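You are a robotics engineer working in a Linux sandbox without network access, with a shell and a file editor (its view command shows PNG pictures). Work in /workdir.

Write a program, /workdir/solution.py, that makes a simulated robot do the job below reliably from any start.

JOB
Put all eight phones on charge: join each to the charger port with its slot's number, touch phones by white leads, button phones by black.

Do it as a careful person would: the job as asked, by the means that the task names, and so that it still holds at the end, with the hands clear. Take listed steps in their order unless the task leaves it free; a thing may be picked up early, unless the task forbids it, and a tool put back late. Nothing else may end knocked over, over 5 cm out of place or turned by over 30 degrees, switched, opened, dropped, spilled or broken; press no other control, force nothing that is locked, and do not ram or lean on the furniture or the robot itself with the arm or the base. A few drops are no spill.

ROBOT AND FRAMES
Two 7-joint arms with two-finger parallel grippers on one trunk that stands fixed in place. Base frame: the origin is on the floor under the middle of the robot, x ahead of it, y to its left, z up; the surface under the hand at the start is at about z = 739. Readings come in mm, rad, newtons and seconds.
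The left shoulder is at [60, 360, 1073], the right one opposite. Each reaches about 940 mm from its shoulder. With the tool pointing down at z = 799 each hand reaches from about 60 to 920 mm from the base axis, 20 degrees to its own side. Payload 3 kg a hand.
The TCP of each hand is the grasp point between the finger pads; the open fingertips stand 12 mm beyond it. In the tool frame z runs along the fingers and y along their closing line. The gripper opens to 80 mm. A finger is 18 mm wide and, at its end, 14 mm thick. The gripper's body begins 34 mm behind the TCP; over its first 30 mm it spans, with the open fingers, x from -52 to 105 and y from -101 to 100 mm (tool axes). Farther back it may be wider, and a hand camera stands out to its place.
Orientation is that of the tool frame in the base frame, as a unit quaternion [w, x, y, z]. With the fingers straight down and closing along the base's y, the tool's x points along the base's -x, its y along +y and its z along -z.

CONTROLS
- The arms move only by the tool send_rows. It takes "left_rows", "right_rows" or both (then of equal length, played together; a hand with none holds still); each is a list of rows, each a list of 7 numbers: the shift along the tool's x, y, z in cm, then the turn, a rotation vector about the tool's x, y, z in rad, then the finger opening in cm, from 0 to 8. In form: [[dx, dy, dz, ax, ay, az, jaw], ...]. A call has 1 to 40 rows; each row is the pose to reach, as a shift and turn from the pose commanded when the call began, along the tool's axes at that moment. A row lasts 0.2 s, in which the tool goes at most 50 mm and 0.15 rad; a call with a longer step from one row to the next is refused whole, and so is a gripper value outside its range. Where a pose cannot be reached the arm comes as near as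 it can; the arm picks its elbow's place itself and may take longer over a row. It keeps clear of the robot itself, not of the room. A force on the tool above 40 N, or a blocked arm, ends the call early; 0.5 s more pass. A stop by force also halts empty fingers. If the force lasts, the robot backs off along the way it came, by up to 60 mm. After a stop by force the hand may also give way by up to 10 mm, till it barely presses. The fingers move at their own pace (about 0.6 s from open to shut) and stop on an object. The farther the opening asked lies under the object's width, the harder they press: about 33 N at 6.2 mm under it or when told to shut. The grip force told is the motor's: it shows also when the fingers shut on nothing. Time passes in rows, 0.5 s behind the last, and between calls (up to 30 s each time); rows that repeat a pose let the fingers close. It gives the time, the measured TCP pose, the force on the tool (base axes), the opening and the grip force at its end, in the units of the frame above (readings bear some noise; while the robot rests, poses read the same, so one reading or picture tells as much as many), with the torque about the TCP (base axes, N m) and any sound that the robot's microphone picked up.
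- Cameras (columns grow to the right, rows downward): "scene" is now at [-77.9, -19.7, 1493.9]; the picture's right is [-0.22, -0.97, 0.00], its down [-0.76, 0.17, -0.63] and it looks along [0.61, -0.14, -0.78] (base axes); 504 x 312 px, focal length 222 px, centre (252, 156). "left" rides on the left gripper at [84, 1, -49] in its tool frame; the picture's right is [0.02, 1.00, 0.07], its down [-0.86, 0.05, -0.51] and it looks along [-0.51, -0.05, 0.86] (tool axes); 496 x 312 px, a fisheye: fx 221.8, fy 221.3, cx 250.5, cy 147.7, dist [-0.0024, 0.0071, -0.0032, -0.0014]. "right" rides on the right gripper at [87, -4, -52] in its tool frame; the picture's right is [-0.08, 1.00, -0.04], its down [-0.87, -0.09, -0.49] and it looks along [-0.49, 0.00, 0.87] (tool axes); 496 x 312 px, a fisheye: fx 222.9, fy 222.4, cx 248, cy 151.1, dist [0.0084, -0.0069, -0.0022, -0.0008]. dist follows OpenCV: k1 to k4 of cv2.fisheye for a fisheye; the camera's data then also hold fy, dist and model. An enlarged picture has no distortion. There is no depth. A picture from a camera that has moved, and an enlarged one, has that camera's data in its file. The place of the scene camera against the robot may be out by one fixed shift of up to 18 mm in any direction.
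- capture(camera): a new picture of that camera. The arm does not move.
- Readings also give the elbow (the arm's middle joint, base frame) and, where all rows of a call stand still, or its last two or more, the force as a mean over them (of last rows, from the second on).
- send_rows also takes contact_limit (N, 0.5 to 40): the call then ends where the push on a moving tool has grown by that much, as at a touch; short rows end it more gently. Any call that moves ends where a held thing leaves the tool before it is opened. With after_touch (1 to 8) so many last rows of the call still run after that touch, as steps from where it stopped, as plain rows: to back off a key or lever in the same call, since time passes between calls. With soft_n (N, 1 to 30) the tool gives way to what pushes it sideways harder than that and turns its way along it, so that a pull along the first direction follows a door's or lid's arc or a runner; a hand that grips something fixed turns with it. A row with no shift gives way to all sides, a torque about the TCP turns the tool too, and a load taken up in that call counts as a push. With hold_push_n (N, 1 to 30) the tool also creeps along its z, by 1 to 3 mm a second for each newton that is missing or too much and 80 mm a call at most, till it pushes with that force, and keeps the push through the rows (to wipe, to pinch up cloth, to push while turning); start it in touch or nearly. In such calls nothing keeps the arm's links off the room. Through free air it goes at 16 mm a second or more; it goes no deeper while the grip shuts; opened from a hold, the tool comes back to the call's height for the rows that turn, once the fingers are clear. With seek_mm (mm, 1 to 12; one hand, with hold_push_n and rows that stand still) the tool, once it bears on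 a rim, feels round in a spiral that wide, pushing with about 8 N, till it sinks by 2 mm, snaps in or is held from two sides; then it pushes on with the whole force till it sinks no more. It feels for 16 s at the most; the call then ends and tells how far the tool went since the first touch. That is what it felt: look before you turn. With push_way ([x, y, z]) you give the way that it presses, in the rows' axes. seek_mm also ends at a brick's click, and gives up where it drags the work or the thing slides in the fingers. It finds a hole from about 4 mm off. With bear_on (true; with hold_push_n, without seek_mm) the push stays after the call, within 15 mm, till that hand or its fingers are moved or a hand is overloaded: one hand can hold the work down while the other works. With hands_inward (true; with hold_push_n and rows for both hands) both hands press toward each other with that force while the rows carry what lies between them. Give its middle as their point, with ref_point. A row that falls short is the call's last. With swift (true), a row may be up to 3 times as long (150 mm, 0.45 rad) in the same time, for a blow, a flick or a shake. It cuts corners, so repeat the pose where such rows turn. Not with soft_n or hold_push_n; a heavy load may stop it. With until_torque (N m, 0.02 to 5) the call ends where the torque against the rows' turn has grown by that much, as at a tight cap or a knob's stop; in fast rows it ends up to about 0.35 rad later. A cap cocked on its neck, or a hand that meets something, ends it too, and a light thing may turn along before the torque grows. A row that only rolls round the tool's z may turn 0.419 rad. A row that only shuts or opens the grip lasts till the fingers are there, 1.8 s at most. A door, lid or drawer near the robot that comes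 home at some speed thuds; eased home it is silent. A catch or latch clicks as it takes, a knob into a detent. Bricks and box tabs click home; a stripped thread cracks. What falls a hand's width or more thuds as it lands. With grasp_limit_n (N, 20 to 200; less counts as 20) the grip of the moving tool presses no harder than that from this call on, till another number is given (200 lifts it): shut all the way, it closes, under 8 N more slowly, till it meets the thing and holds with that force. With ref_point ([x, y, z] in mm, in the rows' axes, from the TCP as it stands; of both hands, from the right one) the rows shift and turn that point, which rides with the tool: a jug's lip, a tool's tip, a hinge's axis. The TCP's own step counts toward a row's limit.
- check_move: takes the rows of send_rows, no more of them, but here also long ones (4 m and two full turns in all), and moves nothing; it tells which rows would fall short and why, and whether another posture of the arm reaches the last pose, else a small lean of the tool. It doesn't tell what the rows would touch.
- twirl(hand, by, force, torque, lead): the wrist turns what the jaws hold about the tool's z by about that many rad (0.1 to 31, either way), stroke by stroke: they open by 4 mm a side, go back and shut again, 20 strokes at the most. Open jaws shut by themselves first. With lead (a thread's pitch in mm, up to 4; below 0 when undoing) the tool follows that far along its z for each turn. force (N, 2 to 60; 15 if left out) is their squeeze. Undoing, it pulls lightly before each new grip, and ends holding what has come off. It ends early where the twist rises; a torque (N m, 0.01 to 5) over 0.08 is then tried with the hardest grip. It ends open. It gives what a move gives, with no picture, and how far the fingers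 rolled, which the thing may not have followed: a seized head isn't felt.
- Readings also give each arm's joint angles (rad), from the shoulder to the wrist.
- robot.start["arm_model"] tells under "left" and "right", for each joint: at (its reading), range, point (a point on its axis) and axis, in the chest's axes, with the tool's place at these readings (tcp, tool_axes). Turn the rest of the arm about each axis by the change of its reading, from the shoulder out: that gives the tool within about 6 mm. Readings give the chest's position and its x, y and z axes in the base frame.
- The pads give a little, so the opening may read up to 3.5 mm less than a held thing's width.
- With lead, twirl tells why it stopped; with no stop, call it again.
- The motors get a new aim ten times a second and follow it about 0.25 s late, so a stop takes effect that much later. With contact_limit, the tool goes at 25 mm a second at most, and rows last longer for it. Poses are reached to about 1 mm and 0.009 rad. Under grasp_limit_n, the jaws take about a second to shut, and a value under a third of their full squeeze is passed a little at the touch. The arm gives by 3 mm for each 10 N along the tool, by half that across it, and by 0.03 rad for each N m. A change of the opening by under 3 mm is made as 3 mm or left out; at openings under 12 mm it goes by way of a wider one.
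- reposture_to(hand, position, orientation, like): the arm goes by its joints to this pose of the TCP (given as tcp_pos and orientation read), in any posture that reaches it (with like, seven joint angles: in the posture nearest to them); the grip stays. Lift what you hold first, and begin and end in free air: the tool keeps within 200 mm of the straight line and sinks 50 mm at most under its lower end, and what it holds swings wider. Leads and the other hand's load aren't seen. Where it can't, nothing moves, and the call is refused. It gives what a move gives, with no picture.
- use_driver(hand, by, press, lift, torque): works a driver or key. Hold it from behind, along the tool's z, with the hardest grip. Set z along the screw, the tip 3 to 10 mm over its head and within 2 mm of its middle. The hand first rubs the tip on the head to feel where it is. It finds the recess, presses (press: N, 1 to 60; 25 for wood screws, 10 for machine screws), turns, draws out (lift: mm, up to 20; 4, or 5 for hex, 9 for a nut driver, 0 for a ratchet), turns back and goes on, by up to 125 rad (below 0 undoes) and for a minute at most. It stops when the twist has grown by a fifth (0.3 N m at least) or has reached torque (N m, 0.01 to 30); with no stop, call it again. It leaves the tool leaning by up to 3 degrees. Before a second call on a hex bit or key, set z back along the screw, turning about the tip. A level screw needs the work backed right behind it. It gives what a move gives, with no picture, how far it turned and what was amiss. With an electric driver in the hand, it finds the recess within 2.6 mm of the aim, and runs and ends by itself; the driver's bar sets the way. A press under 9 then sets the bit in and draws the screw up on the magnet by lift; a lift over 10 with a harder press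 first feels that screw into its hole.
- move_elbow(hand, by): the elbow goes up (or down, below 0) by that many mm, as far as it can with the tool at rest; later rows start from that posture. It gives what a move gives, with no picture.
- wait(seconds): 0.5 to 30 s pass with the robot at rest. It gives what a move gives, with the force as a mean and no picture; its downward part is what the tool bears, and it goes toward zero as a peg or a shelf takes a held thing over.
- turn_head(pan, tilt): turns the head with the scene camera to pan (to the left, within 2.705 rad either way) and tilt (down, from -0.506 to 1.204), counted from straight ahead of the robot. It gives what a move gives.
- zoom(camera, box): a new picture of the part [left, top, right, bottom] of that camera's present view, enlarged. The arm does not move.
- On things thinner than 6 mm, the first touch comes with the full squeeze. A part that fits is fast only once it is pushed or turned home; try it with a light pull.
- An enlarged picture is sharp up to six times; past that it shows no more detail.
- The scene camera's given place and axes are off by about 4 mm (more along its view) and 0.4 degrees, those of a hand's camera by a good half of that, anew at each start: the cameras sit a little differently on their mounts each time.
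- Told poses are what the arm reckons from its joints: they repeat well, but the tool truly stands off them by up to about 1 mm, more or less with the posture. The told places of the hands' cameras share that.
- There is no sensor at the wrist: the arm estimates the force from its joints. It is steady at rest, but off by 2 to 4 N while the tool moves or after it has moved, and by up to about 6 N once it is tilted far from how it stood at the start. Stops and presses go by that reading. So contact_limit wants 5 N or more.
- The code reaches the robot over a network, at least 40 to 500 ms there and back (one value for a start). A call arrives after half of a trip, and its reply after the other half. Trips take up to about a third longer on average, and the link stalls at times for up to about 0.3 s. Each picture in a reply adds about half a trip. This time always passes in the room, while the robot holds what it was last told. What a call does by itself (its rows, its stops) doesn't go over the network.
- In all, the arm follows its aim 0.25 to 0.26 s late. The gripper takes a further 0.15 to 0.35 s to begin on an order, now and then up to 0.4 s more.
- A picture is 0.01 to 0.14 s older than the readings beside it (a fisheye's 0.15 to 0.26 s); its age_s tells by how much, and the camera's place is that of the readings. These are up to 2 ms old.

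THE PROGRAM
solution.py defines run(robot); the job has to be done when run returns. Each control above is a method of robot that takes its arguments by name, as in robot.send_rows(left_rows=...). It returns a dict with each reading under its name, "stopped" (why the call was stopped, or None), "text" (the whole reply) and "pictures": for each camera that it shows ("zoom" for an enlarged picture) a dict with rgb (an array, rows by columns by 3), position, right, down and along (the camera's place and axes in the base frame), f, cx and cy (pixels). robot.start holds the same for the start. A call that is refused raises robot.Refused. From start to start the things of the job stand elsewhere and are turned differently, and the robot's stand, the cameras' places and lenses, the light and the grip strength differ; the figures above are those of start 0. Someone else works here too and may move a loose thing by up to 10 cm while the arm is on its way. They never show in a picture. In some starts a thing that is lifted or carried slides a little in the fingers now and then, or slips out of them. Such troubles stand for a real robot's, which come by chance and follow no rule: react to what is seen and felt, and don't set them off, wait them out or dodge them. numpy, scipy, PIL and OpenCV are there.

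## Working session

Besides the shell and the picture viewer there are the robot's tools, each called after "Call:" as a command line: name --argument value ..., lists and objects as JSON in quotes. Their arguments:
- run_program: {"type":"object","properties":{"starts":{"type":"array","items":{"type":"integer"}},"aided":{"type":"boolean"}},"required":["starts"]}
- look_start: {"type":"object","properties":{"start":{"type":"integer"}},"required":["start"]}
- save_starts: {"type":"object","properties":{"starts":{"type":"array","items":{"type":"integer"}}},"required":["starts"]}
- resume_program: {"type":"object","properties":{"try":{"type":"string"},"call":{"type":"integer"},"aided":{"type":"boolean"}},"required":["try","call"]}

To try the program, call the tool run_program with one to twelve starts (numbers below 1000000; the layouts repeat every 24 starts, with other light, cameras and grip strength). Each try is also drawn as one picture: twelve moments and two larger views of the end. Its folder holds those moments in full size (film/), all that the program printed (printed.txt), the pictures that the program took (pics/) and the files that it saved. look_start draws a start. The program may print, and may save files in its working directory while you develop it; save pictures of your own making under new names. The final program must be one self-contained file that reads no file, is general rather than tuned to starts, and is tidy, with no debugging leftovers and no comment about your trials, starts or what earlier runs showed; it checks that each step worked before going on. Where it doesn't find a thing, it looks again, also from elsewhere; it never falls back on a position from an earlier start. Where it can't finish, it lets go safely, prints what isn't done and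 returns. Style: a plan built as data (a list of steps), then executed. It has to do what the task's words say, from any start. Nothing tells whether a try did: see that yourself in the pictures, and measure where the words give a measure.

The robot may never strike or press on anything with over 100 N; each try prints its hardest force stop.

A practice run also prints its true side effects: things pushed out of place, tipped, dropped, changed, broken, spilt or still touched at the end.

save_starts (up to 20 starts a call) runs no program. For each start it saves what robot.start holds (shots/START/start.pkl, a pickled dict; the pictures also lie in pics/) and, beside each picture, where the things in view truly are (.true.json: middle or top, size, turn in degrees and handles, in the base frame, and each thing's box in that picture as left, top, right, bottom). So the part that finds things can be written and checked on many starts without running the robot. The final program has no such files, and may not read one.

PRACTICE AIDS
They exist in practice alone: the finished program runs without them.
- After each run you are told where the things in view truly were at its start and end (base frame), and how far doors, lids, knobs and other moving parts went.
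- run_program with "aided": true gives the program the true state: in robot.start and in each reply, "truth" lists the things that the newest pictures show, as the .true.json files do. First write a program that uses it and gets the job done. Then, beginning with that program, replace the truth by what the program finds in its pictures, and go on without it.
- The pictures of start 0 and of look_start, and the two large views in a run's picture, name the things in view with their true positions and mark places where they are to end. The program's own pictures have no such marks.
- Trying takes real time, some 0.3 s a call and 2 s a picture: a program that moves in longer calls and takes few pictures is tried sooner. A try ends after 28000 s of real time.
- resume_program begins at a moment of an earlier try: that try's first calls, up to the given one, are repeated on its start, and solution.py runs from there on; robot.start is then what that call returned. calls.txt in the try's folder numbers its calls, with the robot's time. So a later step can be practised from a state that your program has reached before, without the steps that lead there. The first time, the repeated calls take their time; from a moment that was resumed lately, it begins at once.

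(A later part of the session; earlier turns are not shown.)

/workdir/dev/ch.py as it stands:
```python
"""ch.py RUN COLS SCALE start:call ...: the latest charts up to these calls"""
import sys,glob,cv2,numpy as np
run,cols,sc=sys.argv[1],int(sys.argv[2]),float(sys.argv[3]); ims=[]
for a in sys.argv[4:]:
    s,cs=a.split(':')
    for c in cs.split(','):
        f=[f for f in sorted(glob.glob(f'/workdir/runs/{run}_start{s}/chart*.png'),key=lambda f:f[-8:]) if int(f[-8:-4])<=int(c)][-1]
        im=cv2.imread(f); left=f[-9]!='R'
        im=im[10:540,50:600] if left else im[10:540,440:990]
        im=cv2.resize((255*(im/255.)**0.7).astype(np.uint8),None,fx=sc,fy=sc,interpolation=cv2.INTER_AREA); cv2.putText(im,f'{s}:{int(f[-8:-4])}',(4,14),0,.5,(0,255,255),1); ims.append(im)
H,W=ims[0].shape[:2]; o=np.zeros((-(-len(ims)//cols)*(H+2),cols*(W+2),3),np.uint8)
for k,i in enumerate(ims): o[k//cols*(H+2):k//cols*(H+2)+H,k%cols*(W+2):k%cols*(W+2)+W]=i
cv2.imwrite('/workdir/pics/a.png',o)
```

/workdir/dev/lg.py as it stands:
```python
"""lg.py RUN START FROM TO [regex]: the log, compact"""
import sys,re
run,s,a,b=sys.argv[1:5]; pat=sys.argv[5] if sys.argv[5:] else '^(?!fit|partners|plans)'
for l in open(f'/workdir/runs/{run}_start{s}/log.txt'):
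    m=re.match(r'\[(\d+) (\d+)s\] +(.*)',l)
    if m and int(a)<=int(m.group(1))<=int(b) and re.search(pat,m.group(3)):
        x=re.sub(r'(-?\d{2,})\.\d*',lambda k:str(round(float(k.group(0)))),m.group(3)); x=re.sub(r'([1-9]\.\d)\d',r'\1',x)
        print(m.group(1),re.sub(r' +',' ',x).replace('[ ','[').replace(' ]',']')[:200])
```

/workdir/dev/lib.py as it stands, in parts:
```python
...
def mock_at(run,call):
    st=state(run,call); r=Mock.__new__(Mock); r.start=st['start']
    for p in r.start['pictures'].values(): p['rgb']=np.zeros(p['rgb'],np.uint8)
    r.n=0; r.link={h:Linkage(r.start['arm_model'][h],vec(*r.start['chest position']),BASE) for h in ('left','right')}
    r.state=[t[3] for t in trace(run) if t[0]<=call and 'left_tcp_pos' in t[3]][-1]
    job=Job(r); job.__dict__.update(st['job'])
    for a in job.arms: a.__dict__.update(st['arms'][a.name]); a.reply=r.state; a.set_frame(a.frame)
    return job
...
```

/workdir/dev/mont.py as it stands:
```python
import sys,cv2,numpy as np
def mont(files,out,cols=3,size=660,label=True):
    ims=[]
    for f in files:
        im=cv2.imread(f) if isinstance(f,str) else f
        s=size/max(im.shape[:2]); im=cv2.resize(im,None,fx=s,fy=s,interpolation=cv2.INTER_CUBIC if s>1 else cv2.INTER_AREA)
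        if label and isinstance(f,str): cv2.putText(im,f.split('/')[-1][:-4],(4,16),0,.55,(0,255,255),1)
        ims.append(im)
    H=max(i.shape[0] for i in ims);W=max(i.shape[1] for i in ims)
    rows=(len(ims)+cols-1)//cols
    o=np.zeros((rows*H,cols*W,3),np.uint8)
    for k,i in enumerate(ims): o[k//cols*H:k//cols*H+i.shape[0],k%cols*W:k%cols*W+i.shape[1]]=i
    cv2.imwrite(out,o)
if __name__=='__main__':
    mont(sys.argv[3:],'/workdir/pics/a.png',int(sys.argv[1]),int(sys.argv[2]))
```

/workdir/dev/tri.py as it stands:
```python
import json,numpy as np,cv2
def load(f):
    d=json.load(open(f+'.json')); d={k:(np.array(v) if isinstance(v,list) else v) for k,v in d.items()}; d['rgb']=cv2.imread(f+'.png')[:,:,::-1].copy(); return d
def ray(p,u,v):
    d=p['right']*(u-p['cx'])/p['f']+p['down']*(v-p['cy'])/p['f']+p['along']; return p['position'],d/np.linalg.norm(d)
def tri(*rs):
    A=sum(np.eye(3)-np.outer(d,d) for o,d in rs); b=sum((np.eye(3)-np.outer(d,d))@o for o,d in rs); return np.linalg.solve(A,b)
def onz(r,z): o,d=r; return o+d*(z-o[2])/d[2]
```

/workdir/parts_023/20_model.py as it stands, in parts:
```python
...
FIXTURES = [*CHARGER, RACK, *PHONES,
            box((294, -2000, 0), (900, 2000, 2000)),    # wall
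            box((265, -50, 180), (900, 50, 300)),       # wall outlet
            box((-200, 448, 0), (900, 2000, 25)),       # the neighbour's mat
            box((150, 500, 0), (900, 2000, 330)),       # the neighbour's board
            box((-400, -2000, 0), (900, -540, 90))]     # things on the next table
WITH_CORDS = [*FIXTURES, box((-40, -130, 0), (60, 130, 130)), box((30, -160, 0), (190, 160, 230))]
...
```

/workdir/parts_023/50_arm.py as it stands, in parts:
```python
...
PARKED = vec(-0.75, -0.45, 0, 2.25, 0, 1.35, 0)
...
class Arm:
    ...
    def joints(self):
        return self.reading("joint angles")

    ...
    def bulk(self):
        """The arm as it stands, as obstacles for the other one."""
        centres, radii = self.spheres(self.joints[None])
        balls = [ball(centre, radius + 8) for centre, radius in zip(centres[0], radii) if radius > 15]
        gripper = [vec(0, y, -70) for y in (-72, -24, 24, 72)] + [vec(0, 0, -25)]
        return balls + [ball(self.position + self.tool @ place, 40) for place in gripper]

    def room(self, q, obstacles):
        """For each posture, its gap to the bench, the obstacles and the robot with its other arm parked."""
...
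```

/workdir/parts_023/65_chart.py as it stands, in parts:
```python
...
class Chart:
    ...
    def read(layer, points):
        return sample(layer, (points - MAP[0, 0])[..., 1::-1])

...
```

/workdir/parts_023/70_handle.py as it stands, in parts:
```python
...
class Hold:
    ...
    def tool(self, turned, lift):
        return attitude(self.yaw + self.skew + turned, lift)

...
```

View /workdir/pics/a.png

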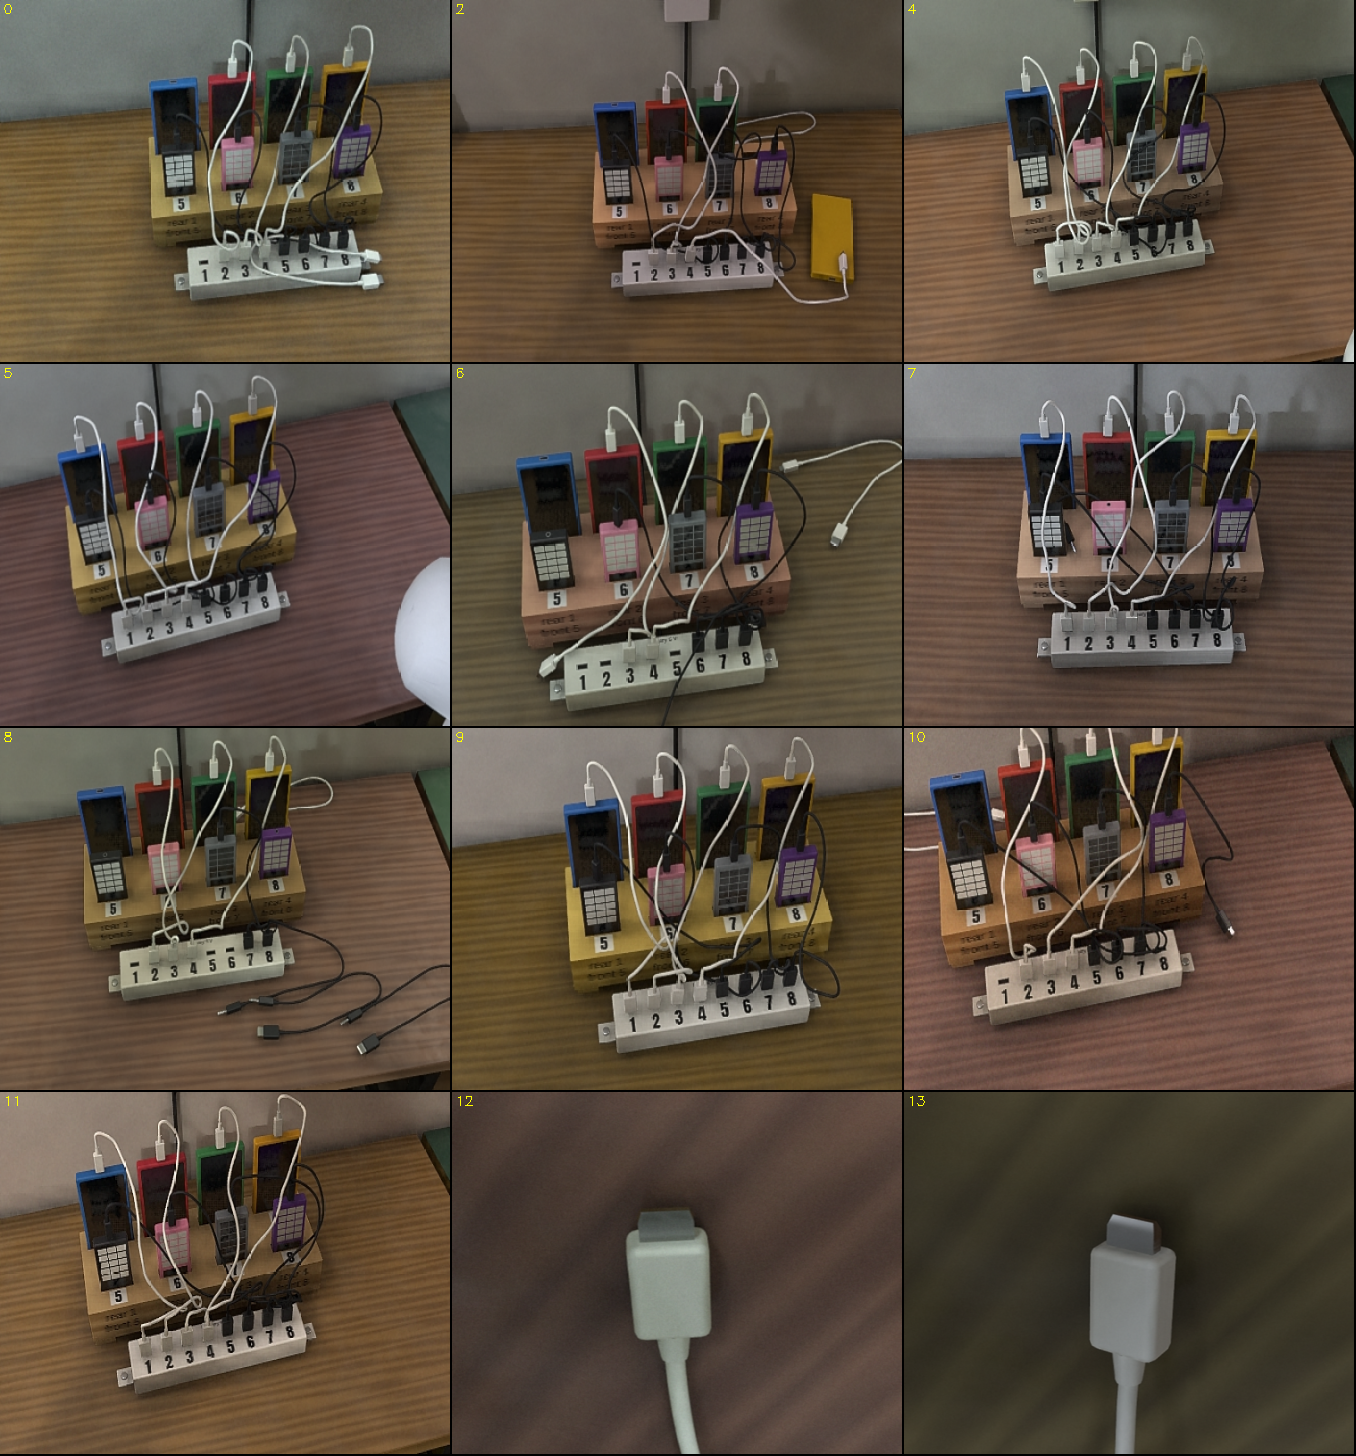

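```bash
cd /workdir && ls runs/023_start12 | grep -v -E '^(fit|lie|after|state|chart)' ; python dev/lg.py 023 12 1130 1166 | head -60; echo; python dev/lg.py 023 13 895 925 | head -40; echo; python dev/lg.py 023 9 690 730 | head -40
```

```text
calls.txt
film
film.png
log.txt
pics
printed.txt
solution.py
trace.pkl
1130 reach left white 12 [-92 253 3.4] 125 hold -2.0 0 -0.10 to [-98 158 248]
1135 lies white 12 0.98 is 12 0.42 0.49 [-90 252 2.0] [121 1.0 -37]
1138 touch 1.4 [1.6 -0.92 2.1]
1140 closed left 12 11 28 [0.56 -1.3 0.8]
1140 ROLLED -54
1149 REFUSED reposture_to it found no way there; nothing moved
1149 from left [0.03 0.62 0.47 1.9 0.98 1.7 -1.5] to [-0.02 0.93 0.5 1.8 1.1 2. -1.5] [-113 91 223]
1150 offered [-120 84 230] 11 [-0.04 0.94 0.53 1.8 1.1 1.9 -1.5]
1156 closed right 12 13 28 [4.6 0.03 2.8]
1158 no route 20 [-0.06 1.0 0.48 1.6 1.0 2.0 -1.5] [-0.75 -0.45 0. 2.2 0. 1.3 0.]
1158 no route 20 [-0.06 1.0 0.48 1.6 1.0 2.0 -1.5] [-0.75 -0.45 0. 2.2 0. 1.3 0.]
1158 no route 12 [-0.06 1.0 0.48 1.6 1.0 2.0 -1.5] [-0.75 -0.45 0. 2.2 0. 1.3 0.]
1158 no route 5 [-0.06 1.0 0.48 1.6 1.0 2.0 -1.5] [-0.75 -0.45 0. 2.2 0. 1.3 0.]
1158 no route 20 [-0.06 1.0 0.48 1.6 1.0 2.0 -1.5] [-0.75 -0.45 0. 2.2 0. 1.3 0.]
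1158 no route 20 [-0.06 1.0 0.48 1.6 1.0 2.0 -1.5] [-0.75 -0.45 0. 2.2 0. 1.3 0.]
1158 no route 12 [-0.06 1.0 0.48 1.6 1.0 2.0 -1.5] [-0.75 -0.45 0. 2.2 0. 1.3 0.]
1158 no route 5 [-0.06 1.0 0.48 1.6 1.0 2.0 -1.5] [-0.75 -0.45 0. 2.2 0. 1.3 0.]
1158 SETBACK the left arm finds no way back
1158 PUT DOWN right 13 [-90 335 0.]
1158 no route 20 [-0.06 1.0 0.48 1.6 1.0 2.0 -1.5] [-0.75 -0.45 0. 2.2 0. 1.3 0.]
1158 no route 20 [-0.06 1.0 0.48 1.6 1.0 2.0 -1.5] [-0.75 -0.45 0. 2.2 0. 1.3 0.]
1158 no route 12 [-0.06 1.0 0.48 1.6 1.0 2.0 -1.5] [-0.75 -0.45 0. 2.2 0. 1.3 0.]
1158 no route 5 [-0.06 1.0 0.48 1.6 1.0 2.0 -1.5] [-0.75 -0.45 0. 2.2 0. 1.3 0.]
1158 no route 20 [-0.06 1.0 0.48 1.6 1.0 2.0 -1.5] [-0.75 -0.45 0. 2.2 0. 1.3 0.]
1158 no route 20 [-0.06 1.0 0.48 1.6 1.0 2.0 -1.5] [-0.75 -0.45 0. 2.2 0. 1.3 0.]
1158 no route 12 [-0.06 1.0 0.48 1.6 1.0 2.0 -1.5] [-0.75 -0.45 0. 2.2 0. 1.3 0.]
1158 no route 5 [-0.06 1.0 0.48 1.6 1.0 2.0 -1.5] [-0.75 -0.45 0. 2.2 0. 1.3 0.]
1162 setback the left arm finds no way back
1162 STEP connect 3
1163 HEARD reposture_to thud
1164 no route 20 [-0.06 1.0 0.48 1.6 1.0 2.0 -1.5] [0.15 -0.02 0.44 1.9 -0.18 1.3 -1.0]
1164 no route 20 [-0.06 1.0 0.48 1.6 1.0 2.0 -1.5] [0.15 -0.02 0.44 1.9 -0.18 1.3 -1.0]
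1164 no route 12 [-0.06 1.0 0.48 1.6 1.0 2.0 -1.5] [0.15 -0.02 0.44 1.9 -0.18 1.3 -1.0]
1164 no route 5 [-0.06 1.0 0.48 1.6 1.0 2.0 -1.5] [0.15 -0.02 0.44 1.9 -0.18 1.3 -1.0]
1164 no route 20 [-0.06 1.0 0.48 1.6 1.0 2.0 -1.5] [-0.28 -0.02 0.87 1.9 -0.17 1.3 -1.0]
1164 no route 20 [-0.06 1.0 0.48 1.6 1.0 2.0 -1.5] [-0.28 -0.02 0.87 1.9 -0.17 1.3 -1.0]
1164 no route 12 [-0.06 1.0 0.48 1.6 1.0 2.0 -1.5] [-0.28 -0.02 0.87 1.9 -0.17 1.3 -1.0]
1164 no route 5 [-0.06 1.0 0.48 1.6 1.0 2.0 -1.5] [-0.28 -0.02 0.87 1.9 -0.17 1.3 -1.0]
1164 no route 20 [-0.06 1.0 0.48 1.6 1.0 2.0 -1.5] [0.45 -0.01 0.14 1.9 -0.18 1.3 -1.0]
1164 no route 20 [-0.06 1.0 0.48 1.6 1.0 2.0 -1.5] [0.45 -0.01 0.14 1.9 -0.18 1.3 -1.0]
1164 no route 12 [-0.06 1.0 0.48 1.6 1.0 2.0 -1.5] [0.45 -0.01 0.14 1.9 -0.18 1.3 -1.0]
1164 no route 5 [-0.06 1.0 0.48 1.6 1.0 2.0 -1.5] [0.45 -0.01 0.14 1.9 -0.18 1.3 -1.0]
1164 no route 20 [-0.06 1.0 0.48 1.6 1.0 2.0 -1.5] [-0.75 -0.45 0. 2.2 0. 1.3 0.]
1164 no route 20 [-0.06 1.0 0.48 1.6 1.0 2.0 -1.5] [-0.75 -0.45 0. 2.2 0. 1.3 0.]
1164 no route 12 [-0.06 1.0 0.48 1.6 1.0 2.0 -1.5] [-0.75 -0.45 0. 2.2 0. 1.3 0.]
1164 no route 5 [-0.06 1.0 0.48 1.6 1.0 2.0 -1.5] [-0.75 -0.45 0. 2.2 0. 1.3 0.]
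1164 no route 20 [-0.06 1.0 0.48 1.6 1.0 2.0 -1.5] [-0.75 -0.45 0. 2.2 0. 1.3 0.]
1164 no route 20 [-0.06 1.0 0.48 1.6 1.0 2.0 -1.5] [-0.75 -0.45 0. 2.2 0. 1.3 0.]
1164 no route 12 [-0.06 1.0 0.48 1.6 1.0 2.0 -1.5] [-0.75 -0.45 0. 2.2 0. 1.3 0.]
1164 no route 5 [-0.06 1.0 0.48 1.6 1.0 2.0 -1.5] [-0.75 -0.45 0. 2.2 0. 1.3 0.]
1164 SETBACK the left arm finds no way back
1164 setback the left arm finds no way back
1164 STEP connect 3
1164 no route 20 [-0.06 1.0 0.48 1.6 1.0 2.0 -1.5] [0.14 -0.02 0.46 1.9 -0.18 1.3 -1.0]
1164 no route 20 [-0.06 1.0 0.48 1.6 1.0 2.0 -1.5] [0.14 -0.02 0.46 1.9 -0.18 1.3 -1.0]
1164 no route 12 [-0.06 1.0 0.48 1.6 1.0 2.0 -1.5] [0.14 -0.02 0.46 1.9 -0.18 1.3 -1.0]
1164 no route 5 [-0.06 1.0 0.48 1.6 1.0 2.0 -1.5] [0.14 -0.02 0.46 1.9 -0.18 1.3 -1.0]
1164 no route 20 [-0.06 1.0 0.48 1.6 1.0 2.0 -1.5] [-0.14 -0.02 0.73 1.9 -0.17 1.3 -1.0]
1164 no route 20 [-0.06 1.0 0.48 1.6 1.0 2.0 -1.5] [-0.14 -0.02 0.73 1.9 -0.17 1.3 -1.0]
1164 no route 12 [-0.06 1.0 0.48 1.6 1.0 2.0 -1.5] [-0.14 -0.02 0.73 1.9 -0.17 1.3 -1.0]

897 lies white 12 0.96 is 12 0.41 0.66 [-75 233 6.6] [118 10 -23]
900 touch 0.99 [2.3 0.77 1.1]
902 closed left 12 13 43 [1.9 -0.16 1.8]
902 ROLLED -24
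910 offered [-120 144 230] 13 [-0.33 0.76 0.81 1.9 0.92 1.4 -1.4]
916 closed right 12 12 43 [0.75 -0.65 -1.2]
918 no route 20 [-0.37 0.81 0.75 1.8 0.83 1.5 -1.3] [-0.75 -0.45 0. 2.2 0. 1.3 0.]
918 no route 20 [-0.37 0.81 0.75 1.8 0.83 1.5 -1.3] [-0.75 -0.45 0. 2.2 0. 1.3 0.]
918 no route 12 [-0.37 0.81 0.75 1.8 0.83 1.5 -1.3] [-0.75 -0.45 0. 2.2 0. 1.3 0.]
918 no route 5 [-0.37 0.81 0.75 1.8 0.83 1.5 -1.3] [-0.75 -0.45 0. 2.2 0. 1.3 0.]
918 no route 20 [-0.37 0.81 0.75 1.8 0.83 1.5 -1.3] [-0.75 -0.45 0. 2.2 0. 1.3 0.]
918 no route 20 [-0.37 0.81 0.75 1.8 0.83 1.5 -1.3] [-0.75 -0.45 0. 2.2 0. 1.3 0.]
918 no route 12 [-0.37 0.81 0.75 1.8 0.83 1.5 -1.3] [-0.75 -0.45 0. 2.2 0. 1.3 0.]
918 no route 5 [-0.37 0.81 0.75 1.8 0.83 1.5 -1.3] [-0.75 -0.45 0. 2.2 0. 1.3 0.]
918 SETBACK the left arm finds no way back
918 PUT DOWN right 12 [-90 305 0.]
918 no route 20 [-0.37 0.81 0.75 1.8 0.83 1.5 -1.3] [-0.75 -0.45 0. 2.2 0. 1.3 0.]
918 no route 20 [-0.37 0.81 0.75 1.8 0.83 1.5 -1.3] [-0.75 -0.45 0. 2.2 0. 1.3 0.]
918 no route 12 [-0.37 0.81 0.75 1.8 0.83 1.5 -1.3] [-0.75 -0.45 0. 2.2 0. 1.3 0.]
918 no route 5 [-0.37 0.81 0.75 1.8 0.83 1.5 -1.3] [-0.75 -0.45 0. 2.2 0. 1.3 0.]
918 no route 20 [-0.37 0.81 0.75 1.8 0.83 1.5 -1.3] [-0.75 -0.45 0. 2.2 0. 1.3 0.]
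918 no route 20 [-0.37 0.81 0.75 1.8 0.83 1.5 -1.3] [-0.75 -0.45 0. 2.2 0. 1.3 0.]
918 no route 12 [-0.37 0.81 0.75 1.8 0.83 1.5 -1.3] [-0.75 -0.45 0. 2.2 0. 1.3 0.]
918 no route 5 [-0.37 0.81 0.75 1.8 0.83 1.5 -1.3] [-0.75 -0.45 0. 2.2 0. 1.3 0.]
922 setback the left arm finds no way back
922 STEP connect 4
924 HEARD reposture_to thud
924 no route 20 [-0.37 0.81 0.75 1.8 0.83 1.5 -1.3] [-0. 0.27 0.72 1.6 -0.34 1.4 -0.87]
924 no route 20 [-0.37 0.81 0.75 1.8 0.83 1.5 -1.3] [-0. 0.27 0.72 1.6 -0.34 1.4 -0.87]
924 no route 12 [-0.37 0.81 0.75 1.8 0.83 1.5 -1.3] [-0. 0.27 0.72 1.6 -0.34 1.4 -0.87]
924 no route 5 [-0.37 0.81 0.75 1.8 0.83 1.5 -1.3] [-0. 0.27 0.72 1.6 -0.34 1.4 -0.87]
924 no route 20 [-0.37 0.81 0.75 1.8 0.83 1.5 -1.3] [0.21 0.23 0.47 1.6 -0.27 1.4 -0.91]
924 no route 20 [-0.37 0.81 0.75 1.8 0.83 1.5 -1.3] [0.21 0.23 0.47 1.6 -0.27 1.4 -0.91]
924 no route 12 [-0.37 0.81 0.75 1.8 0.83 1.5 -1.3] [0.21 0.23 0.47 1.6 -0.27 1.4 -0.91]
924 no route 5 [-0.37 0.81 0.75 1.8 0.83 1.5 -1.3] [0.21 0.23 0.47 1.6 -0.27 1.4 -0.91]
924 no route 20 [-0.37 0.81 0.75 1.8 0.83 1.5 -1.3] [-0.26 0.37 1.0 1.6 -0.47 1.4 -0.78]
924 no route 20 [-0.37 0.81 0.75 1.8 0.83 1.5 -1.3] [-0.26 0.37 1.0 1.6 -0.47 1.4 -0.78]
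924 no route 12 [-0.37 0.81 0.75 1.8 0.83 1.5 -1.3] [-0.26 0.37 1.0 1.6 -0.47 1.4 -0.78]
924 no route 5 [-0.37 0.81 0.75 1.8 0.83 1.5 -1.3] [-0.26 0.37 1.0 1.6 -0.47 1.4 -0.78]
924 no route 20 [-0.37 0.81 0.75 1.8 0.83 1.5 -1.3] [-0.75 -0.45 0. 2.2 0. 1.3 0.]

694 watch 1.4 [0.54 180 157] [-1.1 1.1 1.2 2.5 -2.2 0.28 -0.28]
696 mouth [0.28 -0.07 0.81] 0.67
696 mouth [0.01 0. -0.01] 0.65
700 mouth [0.16 -0.23 0.51] 0.57
700 mouth [0.63 -0.12 0.02] 0.50
706 probe (0, 0) 2.7 [-2.4 -0.07 7.6] [-0.76 0.3 -2.7]
707 push 4.2 [-3.8 0.57 14] 15
708 push 6.0 [-4.7 -0.16 13] 15
709 push 9.0 [-4.0 1.9 12] 15
709 SEATED 16 (0, 0) 9.0 11 [-0.83 -0.07 -9.0]
714 no route 20 [-1.1 1.1 1.2 2.5 -2.2 0.28 -0.28] [-0.75 -0.45 0. 2.2 0. 1.3 0.]
714 no route 20 [-1.1 1.1 1.2 2.5 -2.2 0.28 -0.28] [-0.75 -0.45 0. 2.2 0. 1.3 0.]
714 no route 12 [-1.1 1.1 1.2 2.5 -2.2 0.28 -0.28] [-0.75 -0.45 0. 2.2 0. 1.3 0.]
714 no route 5 [-1.1 1.1 1.2 2.5 -2.2 0.28 -0.28] [-0.75 -0.45 0. 2.2 0. 1.3 0.]
714 no route 20 [-1.1 1.1 1.2 2.5 -2.2 0.28 -0.28] [-0.75 -0.45 0. 2.2 0. 1.3 0.]
714 no route 20 [-1.1 1.1 1.2 2.5 -2.2 0.28 -0.28] [-0.75 -0.45 0. 2.2 0. 1.3 0.]
714 no route 12 [-1.1 1.1 1.2 2.5 -2.2 0.28 -0.28] [-0.75 -0.45 0. 2.2 0. 1.3 0.]
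714 no route 5 [-1.1 1.1 1.2 2.5 -2.2 0.28 -0.28] [-0.75 -0.45 0. 2.2 0. 1.3 0.]
714 SETBACK the left arm finds no way back
714 setback the left arm finds no way back
714 STEP connect 5
724 identify black 9.5 0.97 is 9.5 0.41 0.52 [-68 165 2.9] [122 17 -13]
725 identify black 16 0.80 is 16 0.23 0.07 [-40 -18 6.1] [83 1.4 8.7]
726 identify black 16 0.80 is 9.5 0.14 0.14 [-80 -99 5.0] [-7.8 6.7 1.0]
727 identify black 16 0.77 is 16 0.33 0.29 [-154 -102 3.0] [-167 17 43]
727 plugs [(9.5, -68, 165, 122, -13, 0.97)]
727 free end [-68 165 2.9] 122 off [22 -110 2.9]
727 front 9.5 [-68 165 2.9] 122 [(1, 36), (1, 25), (0, 20), (0, 2), (0, 9)]
730 reach left black 9.5 [-70 166 2.9] 122 hold -2.0 0 -0.10 to [-98 134 248]Traceback (most recent call last):
  File "/workdir/dev/lg.py", line 8, in <module>
    print(m.group(1),re.sub(r' +',' ',x).replace('[ ','[').replace(' ]',']')[:200])
    ~~~~~^^^^^^^^^^^^^^^^^^^^^^^^^^^^^^^^^^^^^^^^^^^^^^^^^^^^^^^^^^^^^^^^^^^^^^^^^^
BrokenPipeError: [Errno 32] Broken pipe
Traceback (most recent call last):
  File "/workdir/dev/lg.py", line 8, in <module>
    print(m.group(1),re.sub(r' +',' ',x).replace('[ ','[').replace(' ]',']')[:200])
    ~~~~~^^^^^^^^^^^^^^^^^^^^^^^^^^^^^^^^^^^^^^^^^^^^^^^^^^^^^^^^^^^^^^^^^^^^^^^^^^
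BrokenPipeError: [Errno 32] Broken pipe
```

```bash
cd /workdir && cat > dev/t1.py <<'E'
exec(open('/workdir/dev/lib.py').read())
for run,call in (('023_start12',1158),('023_start13',918),('023_start9',714)):
    job=mock_at(run,call); L,R=job.arms
    obs=WITH_CORDS+R.bulk()
    print(run,L.position,L.tool[:,2],'room',L.room(L.joints[None],obs),L.room(L.joints[None],FIXTURES),L.room(PARKED[None],obs),R.position)
E
python dev/t1.py; echo; python dev/lg.py 023 8 120 224 '^(?!fit|partners|plans|identify|no route)' | head -50; grep -h -E 'HEARD|STOPPED' runs/023_start*/log.txt | cut -c1-150
```

```text
023_start12 [-67.1  130.47 187.01] [-0.65 -0.56  0.51] room [-5.] [13.97] [163.34] [-103.74   69.83  242.91]
023_start13 [-70.7  203.71 229.03] [-0.64 -0.77  0.  ] room [35.51] [78.15] [163.41] [-103.59  130.44  243.23]
023_start9 [  0.67 179.79 156.73] [ 0.32 -0.67 -0.67] room [8.26] [69.53] [163.42] [-50.22   5.5  185.53]

120 push 4.2 [-1.4 2.3 7.9] 15
121 push 6.9 [-1.1 2.0 9.1] 15
122 push 9.1 [-0.18 3.6 8.1] 15
122 SEATED 16 (0, 0) 9.1 9.3 [0.37 -0.06 -9.1]
142 plugs [(16, -86, 196, -75, 29, 0.98), (9.5, -46, 209, -74, -9, 0.97), (9.5, -68, -20, 98, 3, 0.95)]
142 free end [-68 -20 7.5] 98 off [22 -101 7.5]
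142 front 9.5 [-68 -20 7.5] 98 [(0, 5), (0, 4), (0, 3), (0, 3), (0, 1)]
146 reach right black 9.5 [-58 -83 7.5] 102 hold 64 1.0 -0.25 to [-63 24 14]
146 move_lead right black 9.5
149 touch 10 [-0.6 0.4 1.4]
149 SETBACK the fingers met something above the bench
153 setback the fingers met something above the bench
153 STEP connect 8
166 plugs [(16, -86, 197, -75, 29, 0.98), (9.5, -46, 209, -74, 81, 0.97), (9.5, -67, -21, 97, 3, 0.94)]
166 free end [-67 -21 7.4] 97 off [23 -102 7.4]
166 front 9.5 [-67 -21 7.4] 97 [(0, 5), (0, 4), (0, 3), (0, 3), (0, 1)]
171 reach right black 9.5 [-62 -68 7.4] 97 hold 48 2.1 -0.45 to [-70 36 15]
171 move_lead right black 9.5
173 STOPPED send_rows stopped in row 2 (right hand): the force on the tool passed its limit at 40 N (the readings are from after the stop); the commanded pose is now the measured one
173 touch 25 [-0.39 1.5 -0.9]
173 SETBACK the fingers met something above the bench
177 setback the fingers met something above the bench
177 STEP connect 8
190 plugs [(16, -86, 197, -75, 29, 0.98), (16, -61, -96, -88, 78, 0.8), (9.5, -46, 209, -73, -9, 0.97), (9.5, -67, -21, 97, 4, 0.95)]
190 free end [-67 -21 7.4] 97 off [23 -102 7.4]
190 front 9.5 [-67 -21 7.4] 97 [(0, 5), (0, 4), (0, 3), (0, 3), (0, 1)]
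194 reach right black 9.5 [-58 -84 7.4] 95 hold 64 1.0 -0.25 to [-63 24 14]
194 move_lead right black 9.5
197 touch 25 [-4.3 1.5 5.5]
197 SETBACK the fingers met something above the bench
201 setback the fingers met something above the bench
201 STEP connect 8
213 plugs [(16, -86, 197, -75, 29, 0.98), (9.5, -46, 209, -72, -9, 0.98), (9.5, -68, -21, 97, 3, 0.94)]
213 free end [-68 -21 7.4] 97 off [22 -102 7.4]
213 front 9.5 [-68 -21 7.4] 97 [(0, 5), (0, 4), (0, 3), (0, 3), (0, 1)]
217 reach right black 9.5 [-57 -92 7.4] 100 hold 72 1.0 -0.45 to [-61 16 15]
217 move_lead right black 9.5
220 touch 7.6 [-0.19 2.2 -0.2]
220 SETBACK the fingers met something above the bench
224 setback the fingers met something above the bench
224 STEP connect 7
[193 325s] HEARD reposture_to pop, thud
[1180 1927s] STOPPED reposture_to stopped (right hand): the held thing left the tool; the commanded pose is now the measured one
[1180 1927s] HEARD reposture_to thud
[1408 2315s] STOPPED send_rows stopped in row 5 (left hand): the arm was blocked; the commanded pose is now the measured one
[1442 2364s] STOPPED send_rows stopped in row 2 (left hand): the arm was blocked (forearm on something outside); the commanded pose is now the measure
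[1084 1591s] HEARD send_rows pop
[667 901s] HEARD reposture_to thud
[1163 1559s] HEARD reposture_to thud
[636 905s] HEARD reposture_to thud, thud, thud, thud
[924 1316s] HEARD reposture_to thud
[1375 1923s] HEARD reposture_to thud
[1468 2058s] HEARD send_rows pop
[2002 2699s] HEARD send_rows pop
[2006 2703s] STOPPED reposture_to stopped (right hand): the held thing left the tool; the commanded pose is now the measured one
[2006 2703s] HEARD reposture_to thud, thud
[705 936s] STOPPED send_rows stopped in row 1 (left hand): the force on the tool passed its limit at 40 N (the readings are from after the stop); the 
[951 1287s] STOPPED send_rows stopped in row 5 (left hand): the arm was blocked (forearm on something outside); the commanded pose is now the measured
[794 1350s] HEARD reposture_to pop
[1595 2655s] STOPPED reposture_to stopped (right hand): the force on the tool passed its limit at 52 N (the readings are from after the stop); the com
[1596 2657s] HEARD reposture_to pop
[173 245s] STOPPED send_rows stopped in row 2 (right hand): the force on the tool passed its limit at 40 N (the readings are from after the stop); the
[304 509s] HEARD send_rows pop
[1080 1778s] HEARD send_rows pop
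```

```bash
cd /workdir && python dev/ch.py 023 3 0.8 8:44,142,213,407,465,500 && python dev/lg.py 023 8 39 100 'far end|plugs|reach' ; python dev/lg.py 023 8 389 600 '^(?!fit|partners|plans|identify|no route|setback|STEP)' | head -50
```

```text
398 plugs [(9.5, -68, -21, 97, 4, 0.95)]
407 plugs [(16, -104, -78, 78, 20, 0.9), (9.5, -66, -22, 96, -32, 0.94)]
407 far end [-90 245 0.]
407 front 16 [-104 -78 7.9] 78 [(3, -5), (2, -5), (4, -5), (4, -5), (4, -5)]
407 SETBACK no hand has room to take the lead
414 plugs [(9.5, -67, -21, 97, 4, 0.95)]
423 plugs [(16, -104, -78, 78, 20, 0.9), (9.5, -66, -22, 96, 54, 0.94)]
423 far end [-90 245 0.]
423 front 16 [-104 -78 7.9] 78 [(0, -5), (0, -5), (1, -5), (1, -5), (1, -5)]
423 SETBACK no hand has room to take the lead
432 plugs [(9.5, -68, -21, 97, 4, 0.95)]
441 plugs [(16, -104, -78, 78, 19, 0.9), (9.5, -66, -22, 96, 54, 0.93)]
441 SETBACK no hand has room to take the lead
448 plugs [(9.5, -67, -21, 97, 3, 0.94)]
457 plugs [(16, -105, -78, 77, 19, 0.9), (9.5, -67, -22, 97, 55, 0.94)]
462 reach right black 9.5 [-61 -77 7.5] 99 hold 56 0.75 -0.25 to [-84 265 14]
462 move_lead right black 9.5
465 touch 7.9 [0.71 1. 0.3]
465 SETBACK the fingers met something above the bench
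480 plugs [(9.5, -67, -21, 97, 3, 0.93)]
489 plugs [(16, -104, -78, 78, 20, 0.91), (9.5, -66, -22, 97, -31, 0.93)]
495 reach right black 9.5 [-59 -93 7.4] 98 hold 72 1.0 -0.25 to [-84 269 14]
495 move_lead right black 9.5
498 touch 4.5 [-1.3 -0.89 1.]
500 closed right None 26 29 [-1.4 0.71 5.5]
500 SETBACK the fingers do not hold what they should
515 plugs [(9.5, -69, -23, 100, 3, 0.92)]
524 plugs [(16, -104, -78, 78, 20, 0.9), (9.5, -68, -23, 99, 56, 0.91), (9.5, -64, -78, 83, 62, 0.81)]
529 reach right black 9.5 [-61 -70 7.5] 100 hold 48 1.0 -0.25 to [-84 257 14]
529 move_lead right black 9.5
532 touch 8.9 [-0.1 -0.4 0.9]
532 SETBACK the fingers met something above the bench
545 plugs [(9.5, -69, -23, 100, 3, 0.92)]
554 plugs [(16, -104, -78, 78, 20, 0.9), (9.5, -67, -24, 99, 56, 0.92)]
560 reach right black 9.5 [-58 -94 7.5] 104 hold 72 1.0 -0.25 to [-84 269 14]
560 move_lead right black 9.5
563 touch 3.0 [0.39 -1.6 0.4]
565 closed right None 32 29 [-1.5 0.31 1.1]
565 SETBACK the fingers do not hold what they should
579 plugs [(9.5, -69, -26, 100, 3, 0.91)]
588 plugs [(16, -104, -78, 77, 20, 0.9), (9.5, -68, -28, 99, 56, 0.9), (9.5, -65, -80, 83, -8, 0.8)]
593 reach right black 9.5 [-61 -74 7.3] 100 hold 48 1.0 -0.25 to [-84 257 14]
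593 move_lead right black 9.5
596 touch 9.2 [-0.9 0.41 0.9]
596 SETBACK the fingers met something above the benchTraceback (most recent call last):
  File "/workdir/dev/ch.py", line 7, in <module>
    f=[f for f in sorted(glob.glob(f'/workdir/runs/{run}_start{s}/chart*.png'),key=lambda f:f[-8:]) if int(f[-8:-4])<=int(c)][-1]
      ~~~~~~~~~~~~~~~~~~~~~~~~~~~~~~~~~~~~~~~~~~~~~~~~~~~~~~~~~~~~~~~~~~~~~~~~~~~~~~~~~~~~~~~~~~~~~~~~~~~~~~~~~~~~~~~~~~~~~~~^^^^
IndexError: list index out of range
```

View /workdir/pics/a.png

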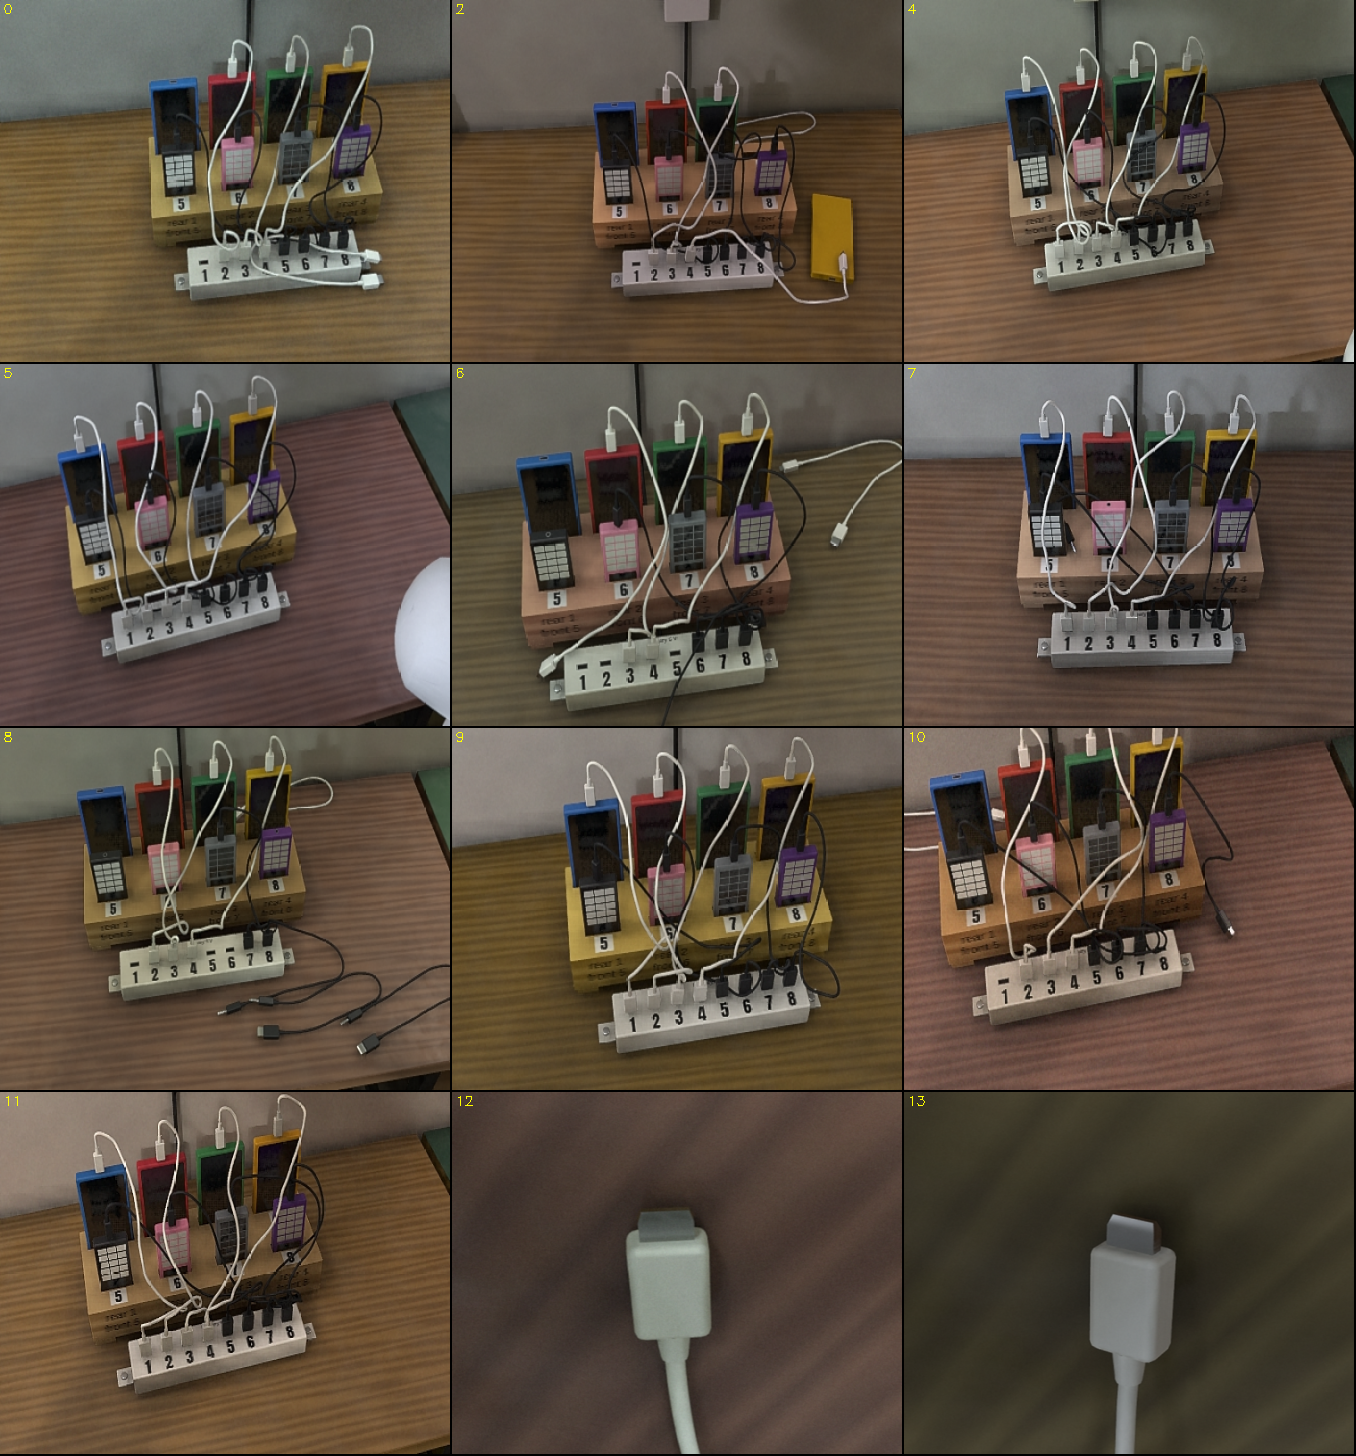

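```bash
cd /workdir && rm pics/a.png; ls runs/023_start8/chart* | head -4; python dev/ch.py 023 2 0.8 8:50,142,407,465 && python dev/lg.py 023 8 39 130 'far end|plugs|reach'
```

```text
runs/023_start8/chartL0047.png
runs/023_start8/chartL0138.png
runs/023_start8/chartL0162.png
runs/023_start8/chartL0186.png
52 plugs [(16, -137, 116, -64, -35, 0.98), (16, -86, 197, -75, 29, 0.98), (16, -107, -78, 81, 7, 0.89), (9.5, -46, 209, -73, -9, 0.97), (9.5, -100, 137, -62, 91, 0.97)]
52 far end [-90 81 0.]
56 reach left black 16 [-136 114 4.9] -64 hold -2.0 0 -0.10 to [-98 93 452]
```

View /workdir/pics/a.png

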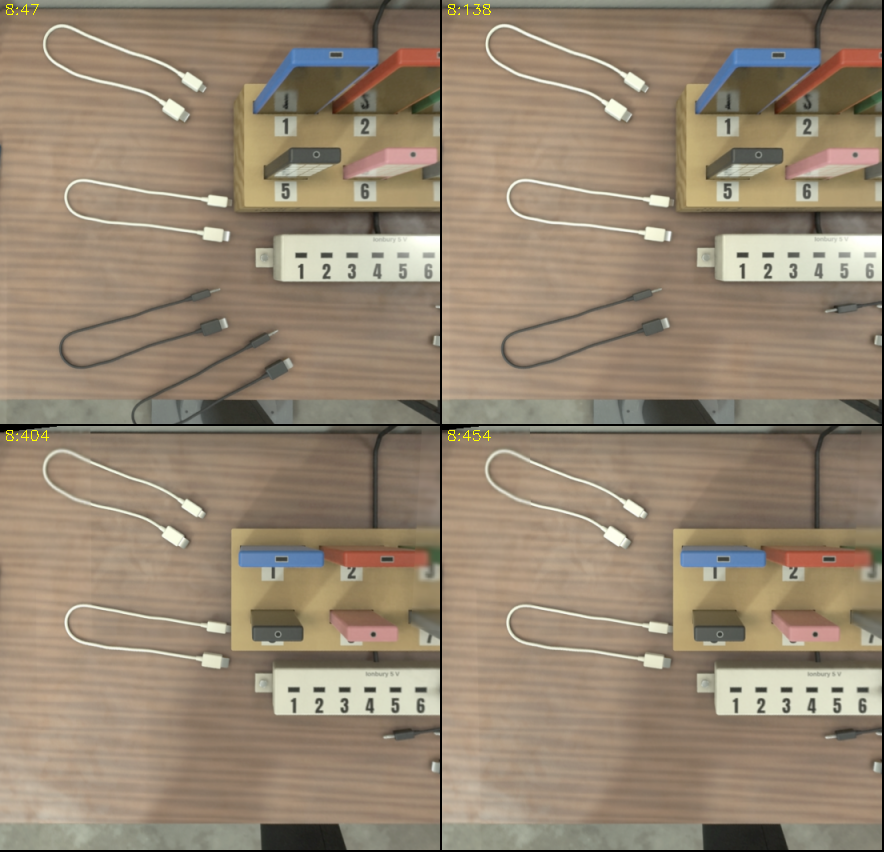

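```bash
cd /workdir && ls shots; python dev/lg.py 023 0 940 1450 'STEP|plugs|reach|closed r.*None|closed l.*None|SETB' | head -50;  python dev/ch.py 023 3 0.75 0:962,990,1145,1170,1363,1447
```

```text
0
1
10
11
12
13
2
3
4
5
6
7
8
9
944 STEP connect 3
952 plugs [(12, 245, 153, -106, -9, 0.98)]
963 plugs [(16, 205, 163, -106, 4, 0.9), (12, 245, 151, -104, 13, 0.98)]
968 reach left white 16 [224 233 5.1] -106 hold 72 -1.0 0 to [90 370 12]
973 closed left None 2.0 33 [2.2 -0.45 -0.8]
986 plugs [(16, 42, 314, -133, 2, 0.96), (12, 245, 169, -78, 0, 0.95)]
989 reach left white 16 [40 312 5.5] -133 hold -2.0 0 -0.10 to [-98 245 452]
1071 plugs [(12, -88, 257, 117, 22, 0.99)]
1073 reach left white 12 [-89 259 3.3] 117 hold -2.0 0 -0.10 to [-98 247 248]
1127 STEP connect 2
1134 plugs []
1145 plugs [(16, 110, -228, 102, -1, 0.99), (16, -36, -155, -85, 2, 0.88), (12, 151, -219, 102, -4, 0.99)]
1147 reach right white 16 [112 -239 7.3] 102 hold 11 3.1 0 to [-85 199 12]
1157 closed right None 15 33 [-0.07 0.6 -0.2]
1190 plugs [(16, -78, 216, 60, 7, 0.99), (12, -63, -71, -52, -5, 0.97)]
1193 reach left white 16 [-77 217 3.8] 60 hold -2.0 0 -0.10 to [-98 246 453]
1274 plugs [(12, -74, 279, 126, -77, 0.98)]
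1276 reach left white 12 [-75 280 3.3] 126 hold -1.0 0 -0.30 to [-184 183 278]
1347 STEP connect 1
1354 plugs []
1363 plugs [(16, -36, -155, -83, 6, 0.86)]
1363 SETBACK no hand has room to take the lead
1363 STEP connect 1
1371 plugs []
1380 plugs [(16, -37, -153, -87, -2, 0.97)]
1380 SETBACK no hand has room to take the lead
1380 STEP connect 1
1389 plugs []
1398 plugs [(16, -37, -153, -86, -2, 0.96)]
1398 SETBACK no hand has room to take the lead
1398 STEP connect 1
1406 plugs []
1415 plugs [(16, -37, -153, -87, -2, 0.96)]
1422 plugs []
1430 plugs []
1438 plugs []
1447 plugs [(16, -36, -155, -85, 3, 0.87)]
1447 SETBACK no loose white lead is to be seen
1447 STEP withdraw
```

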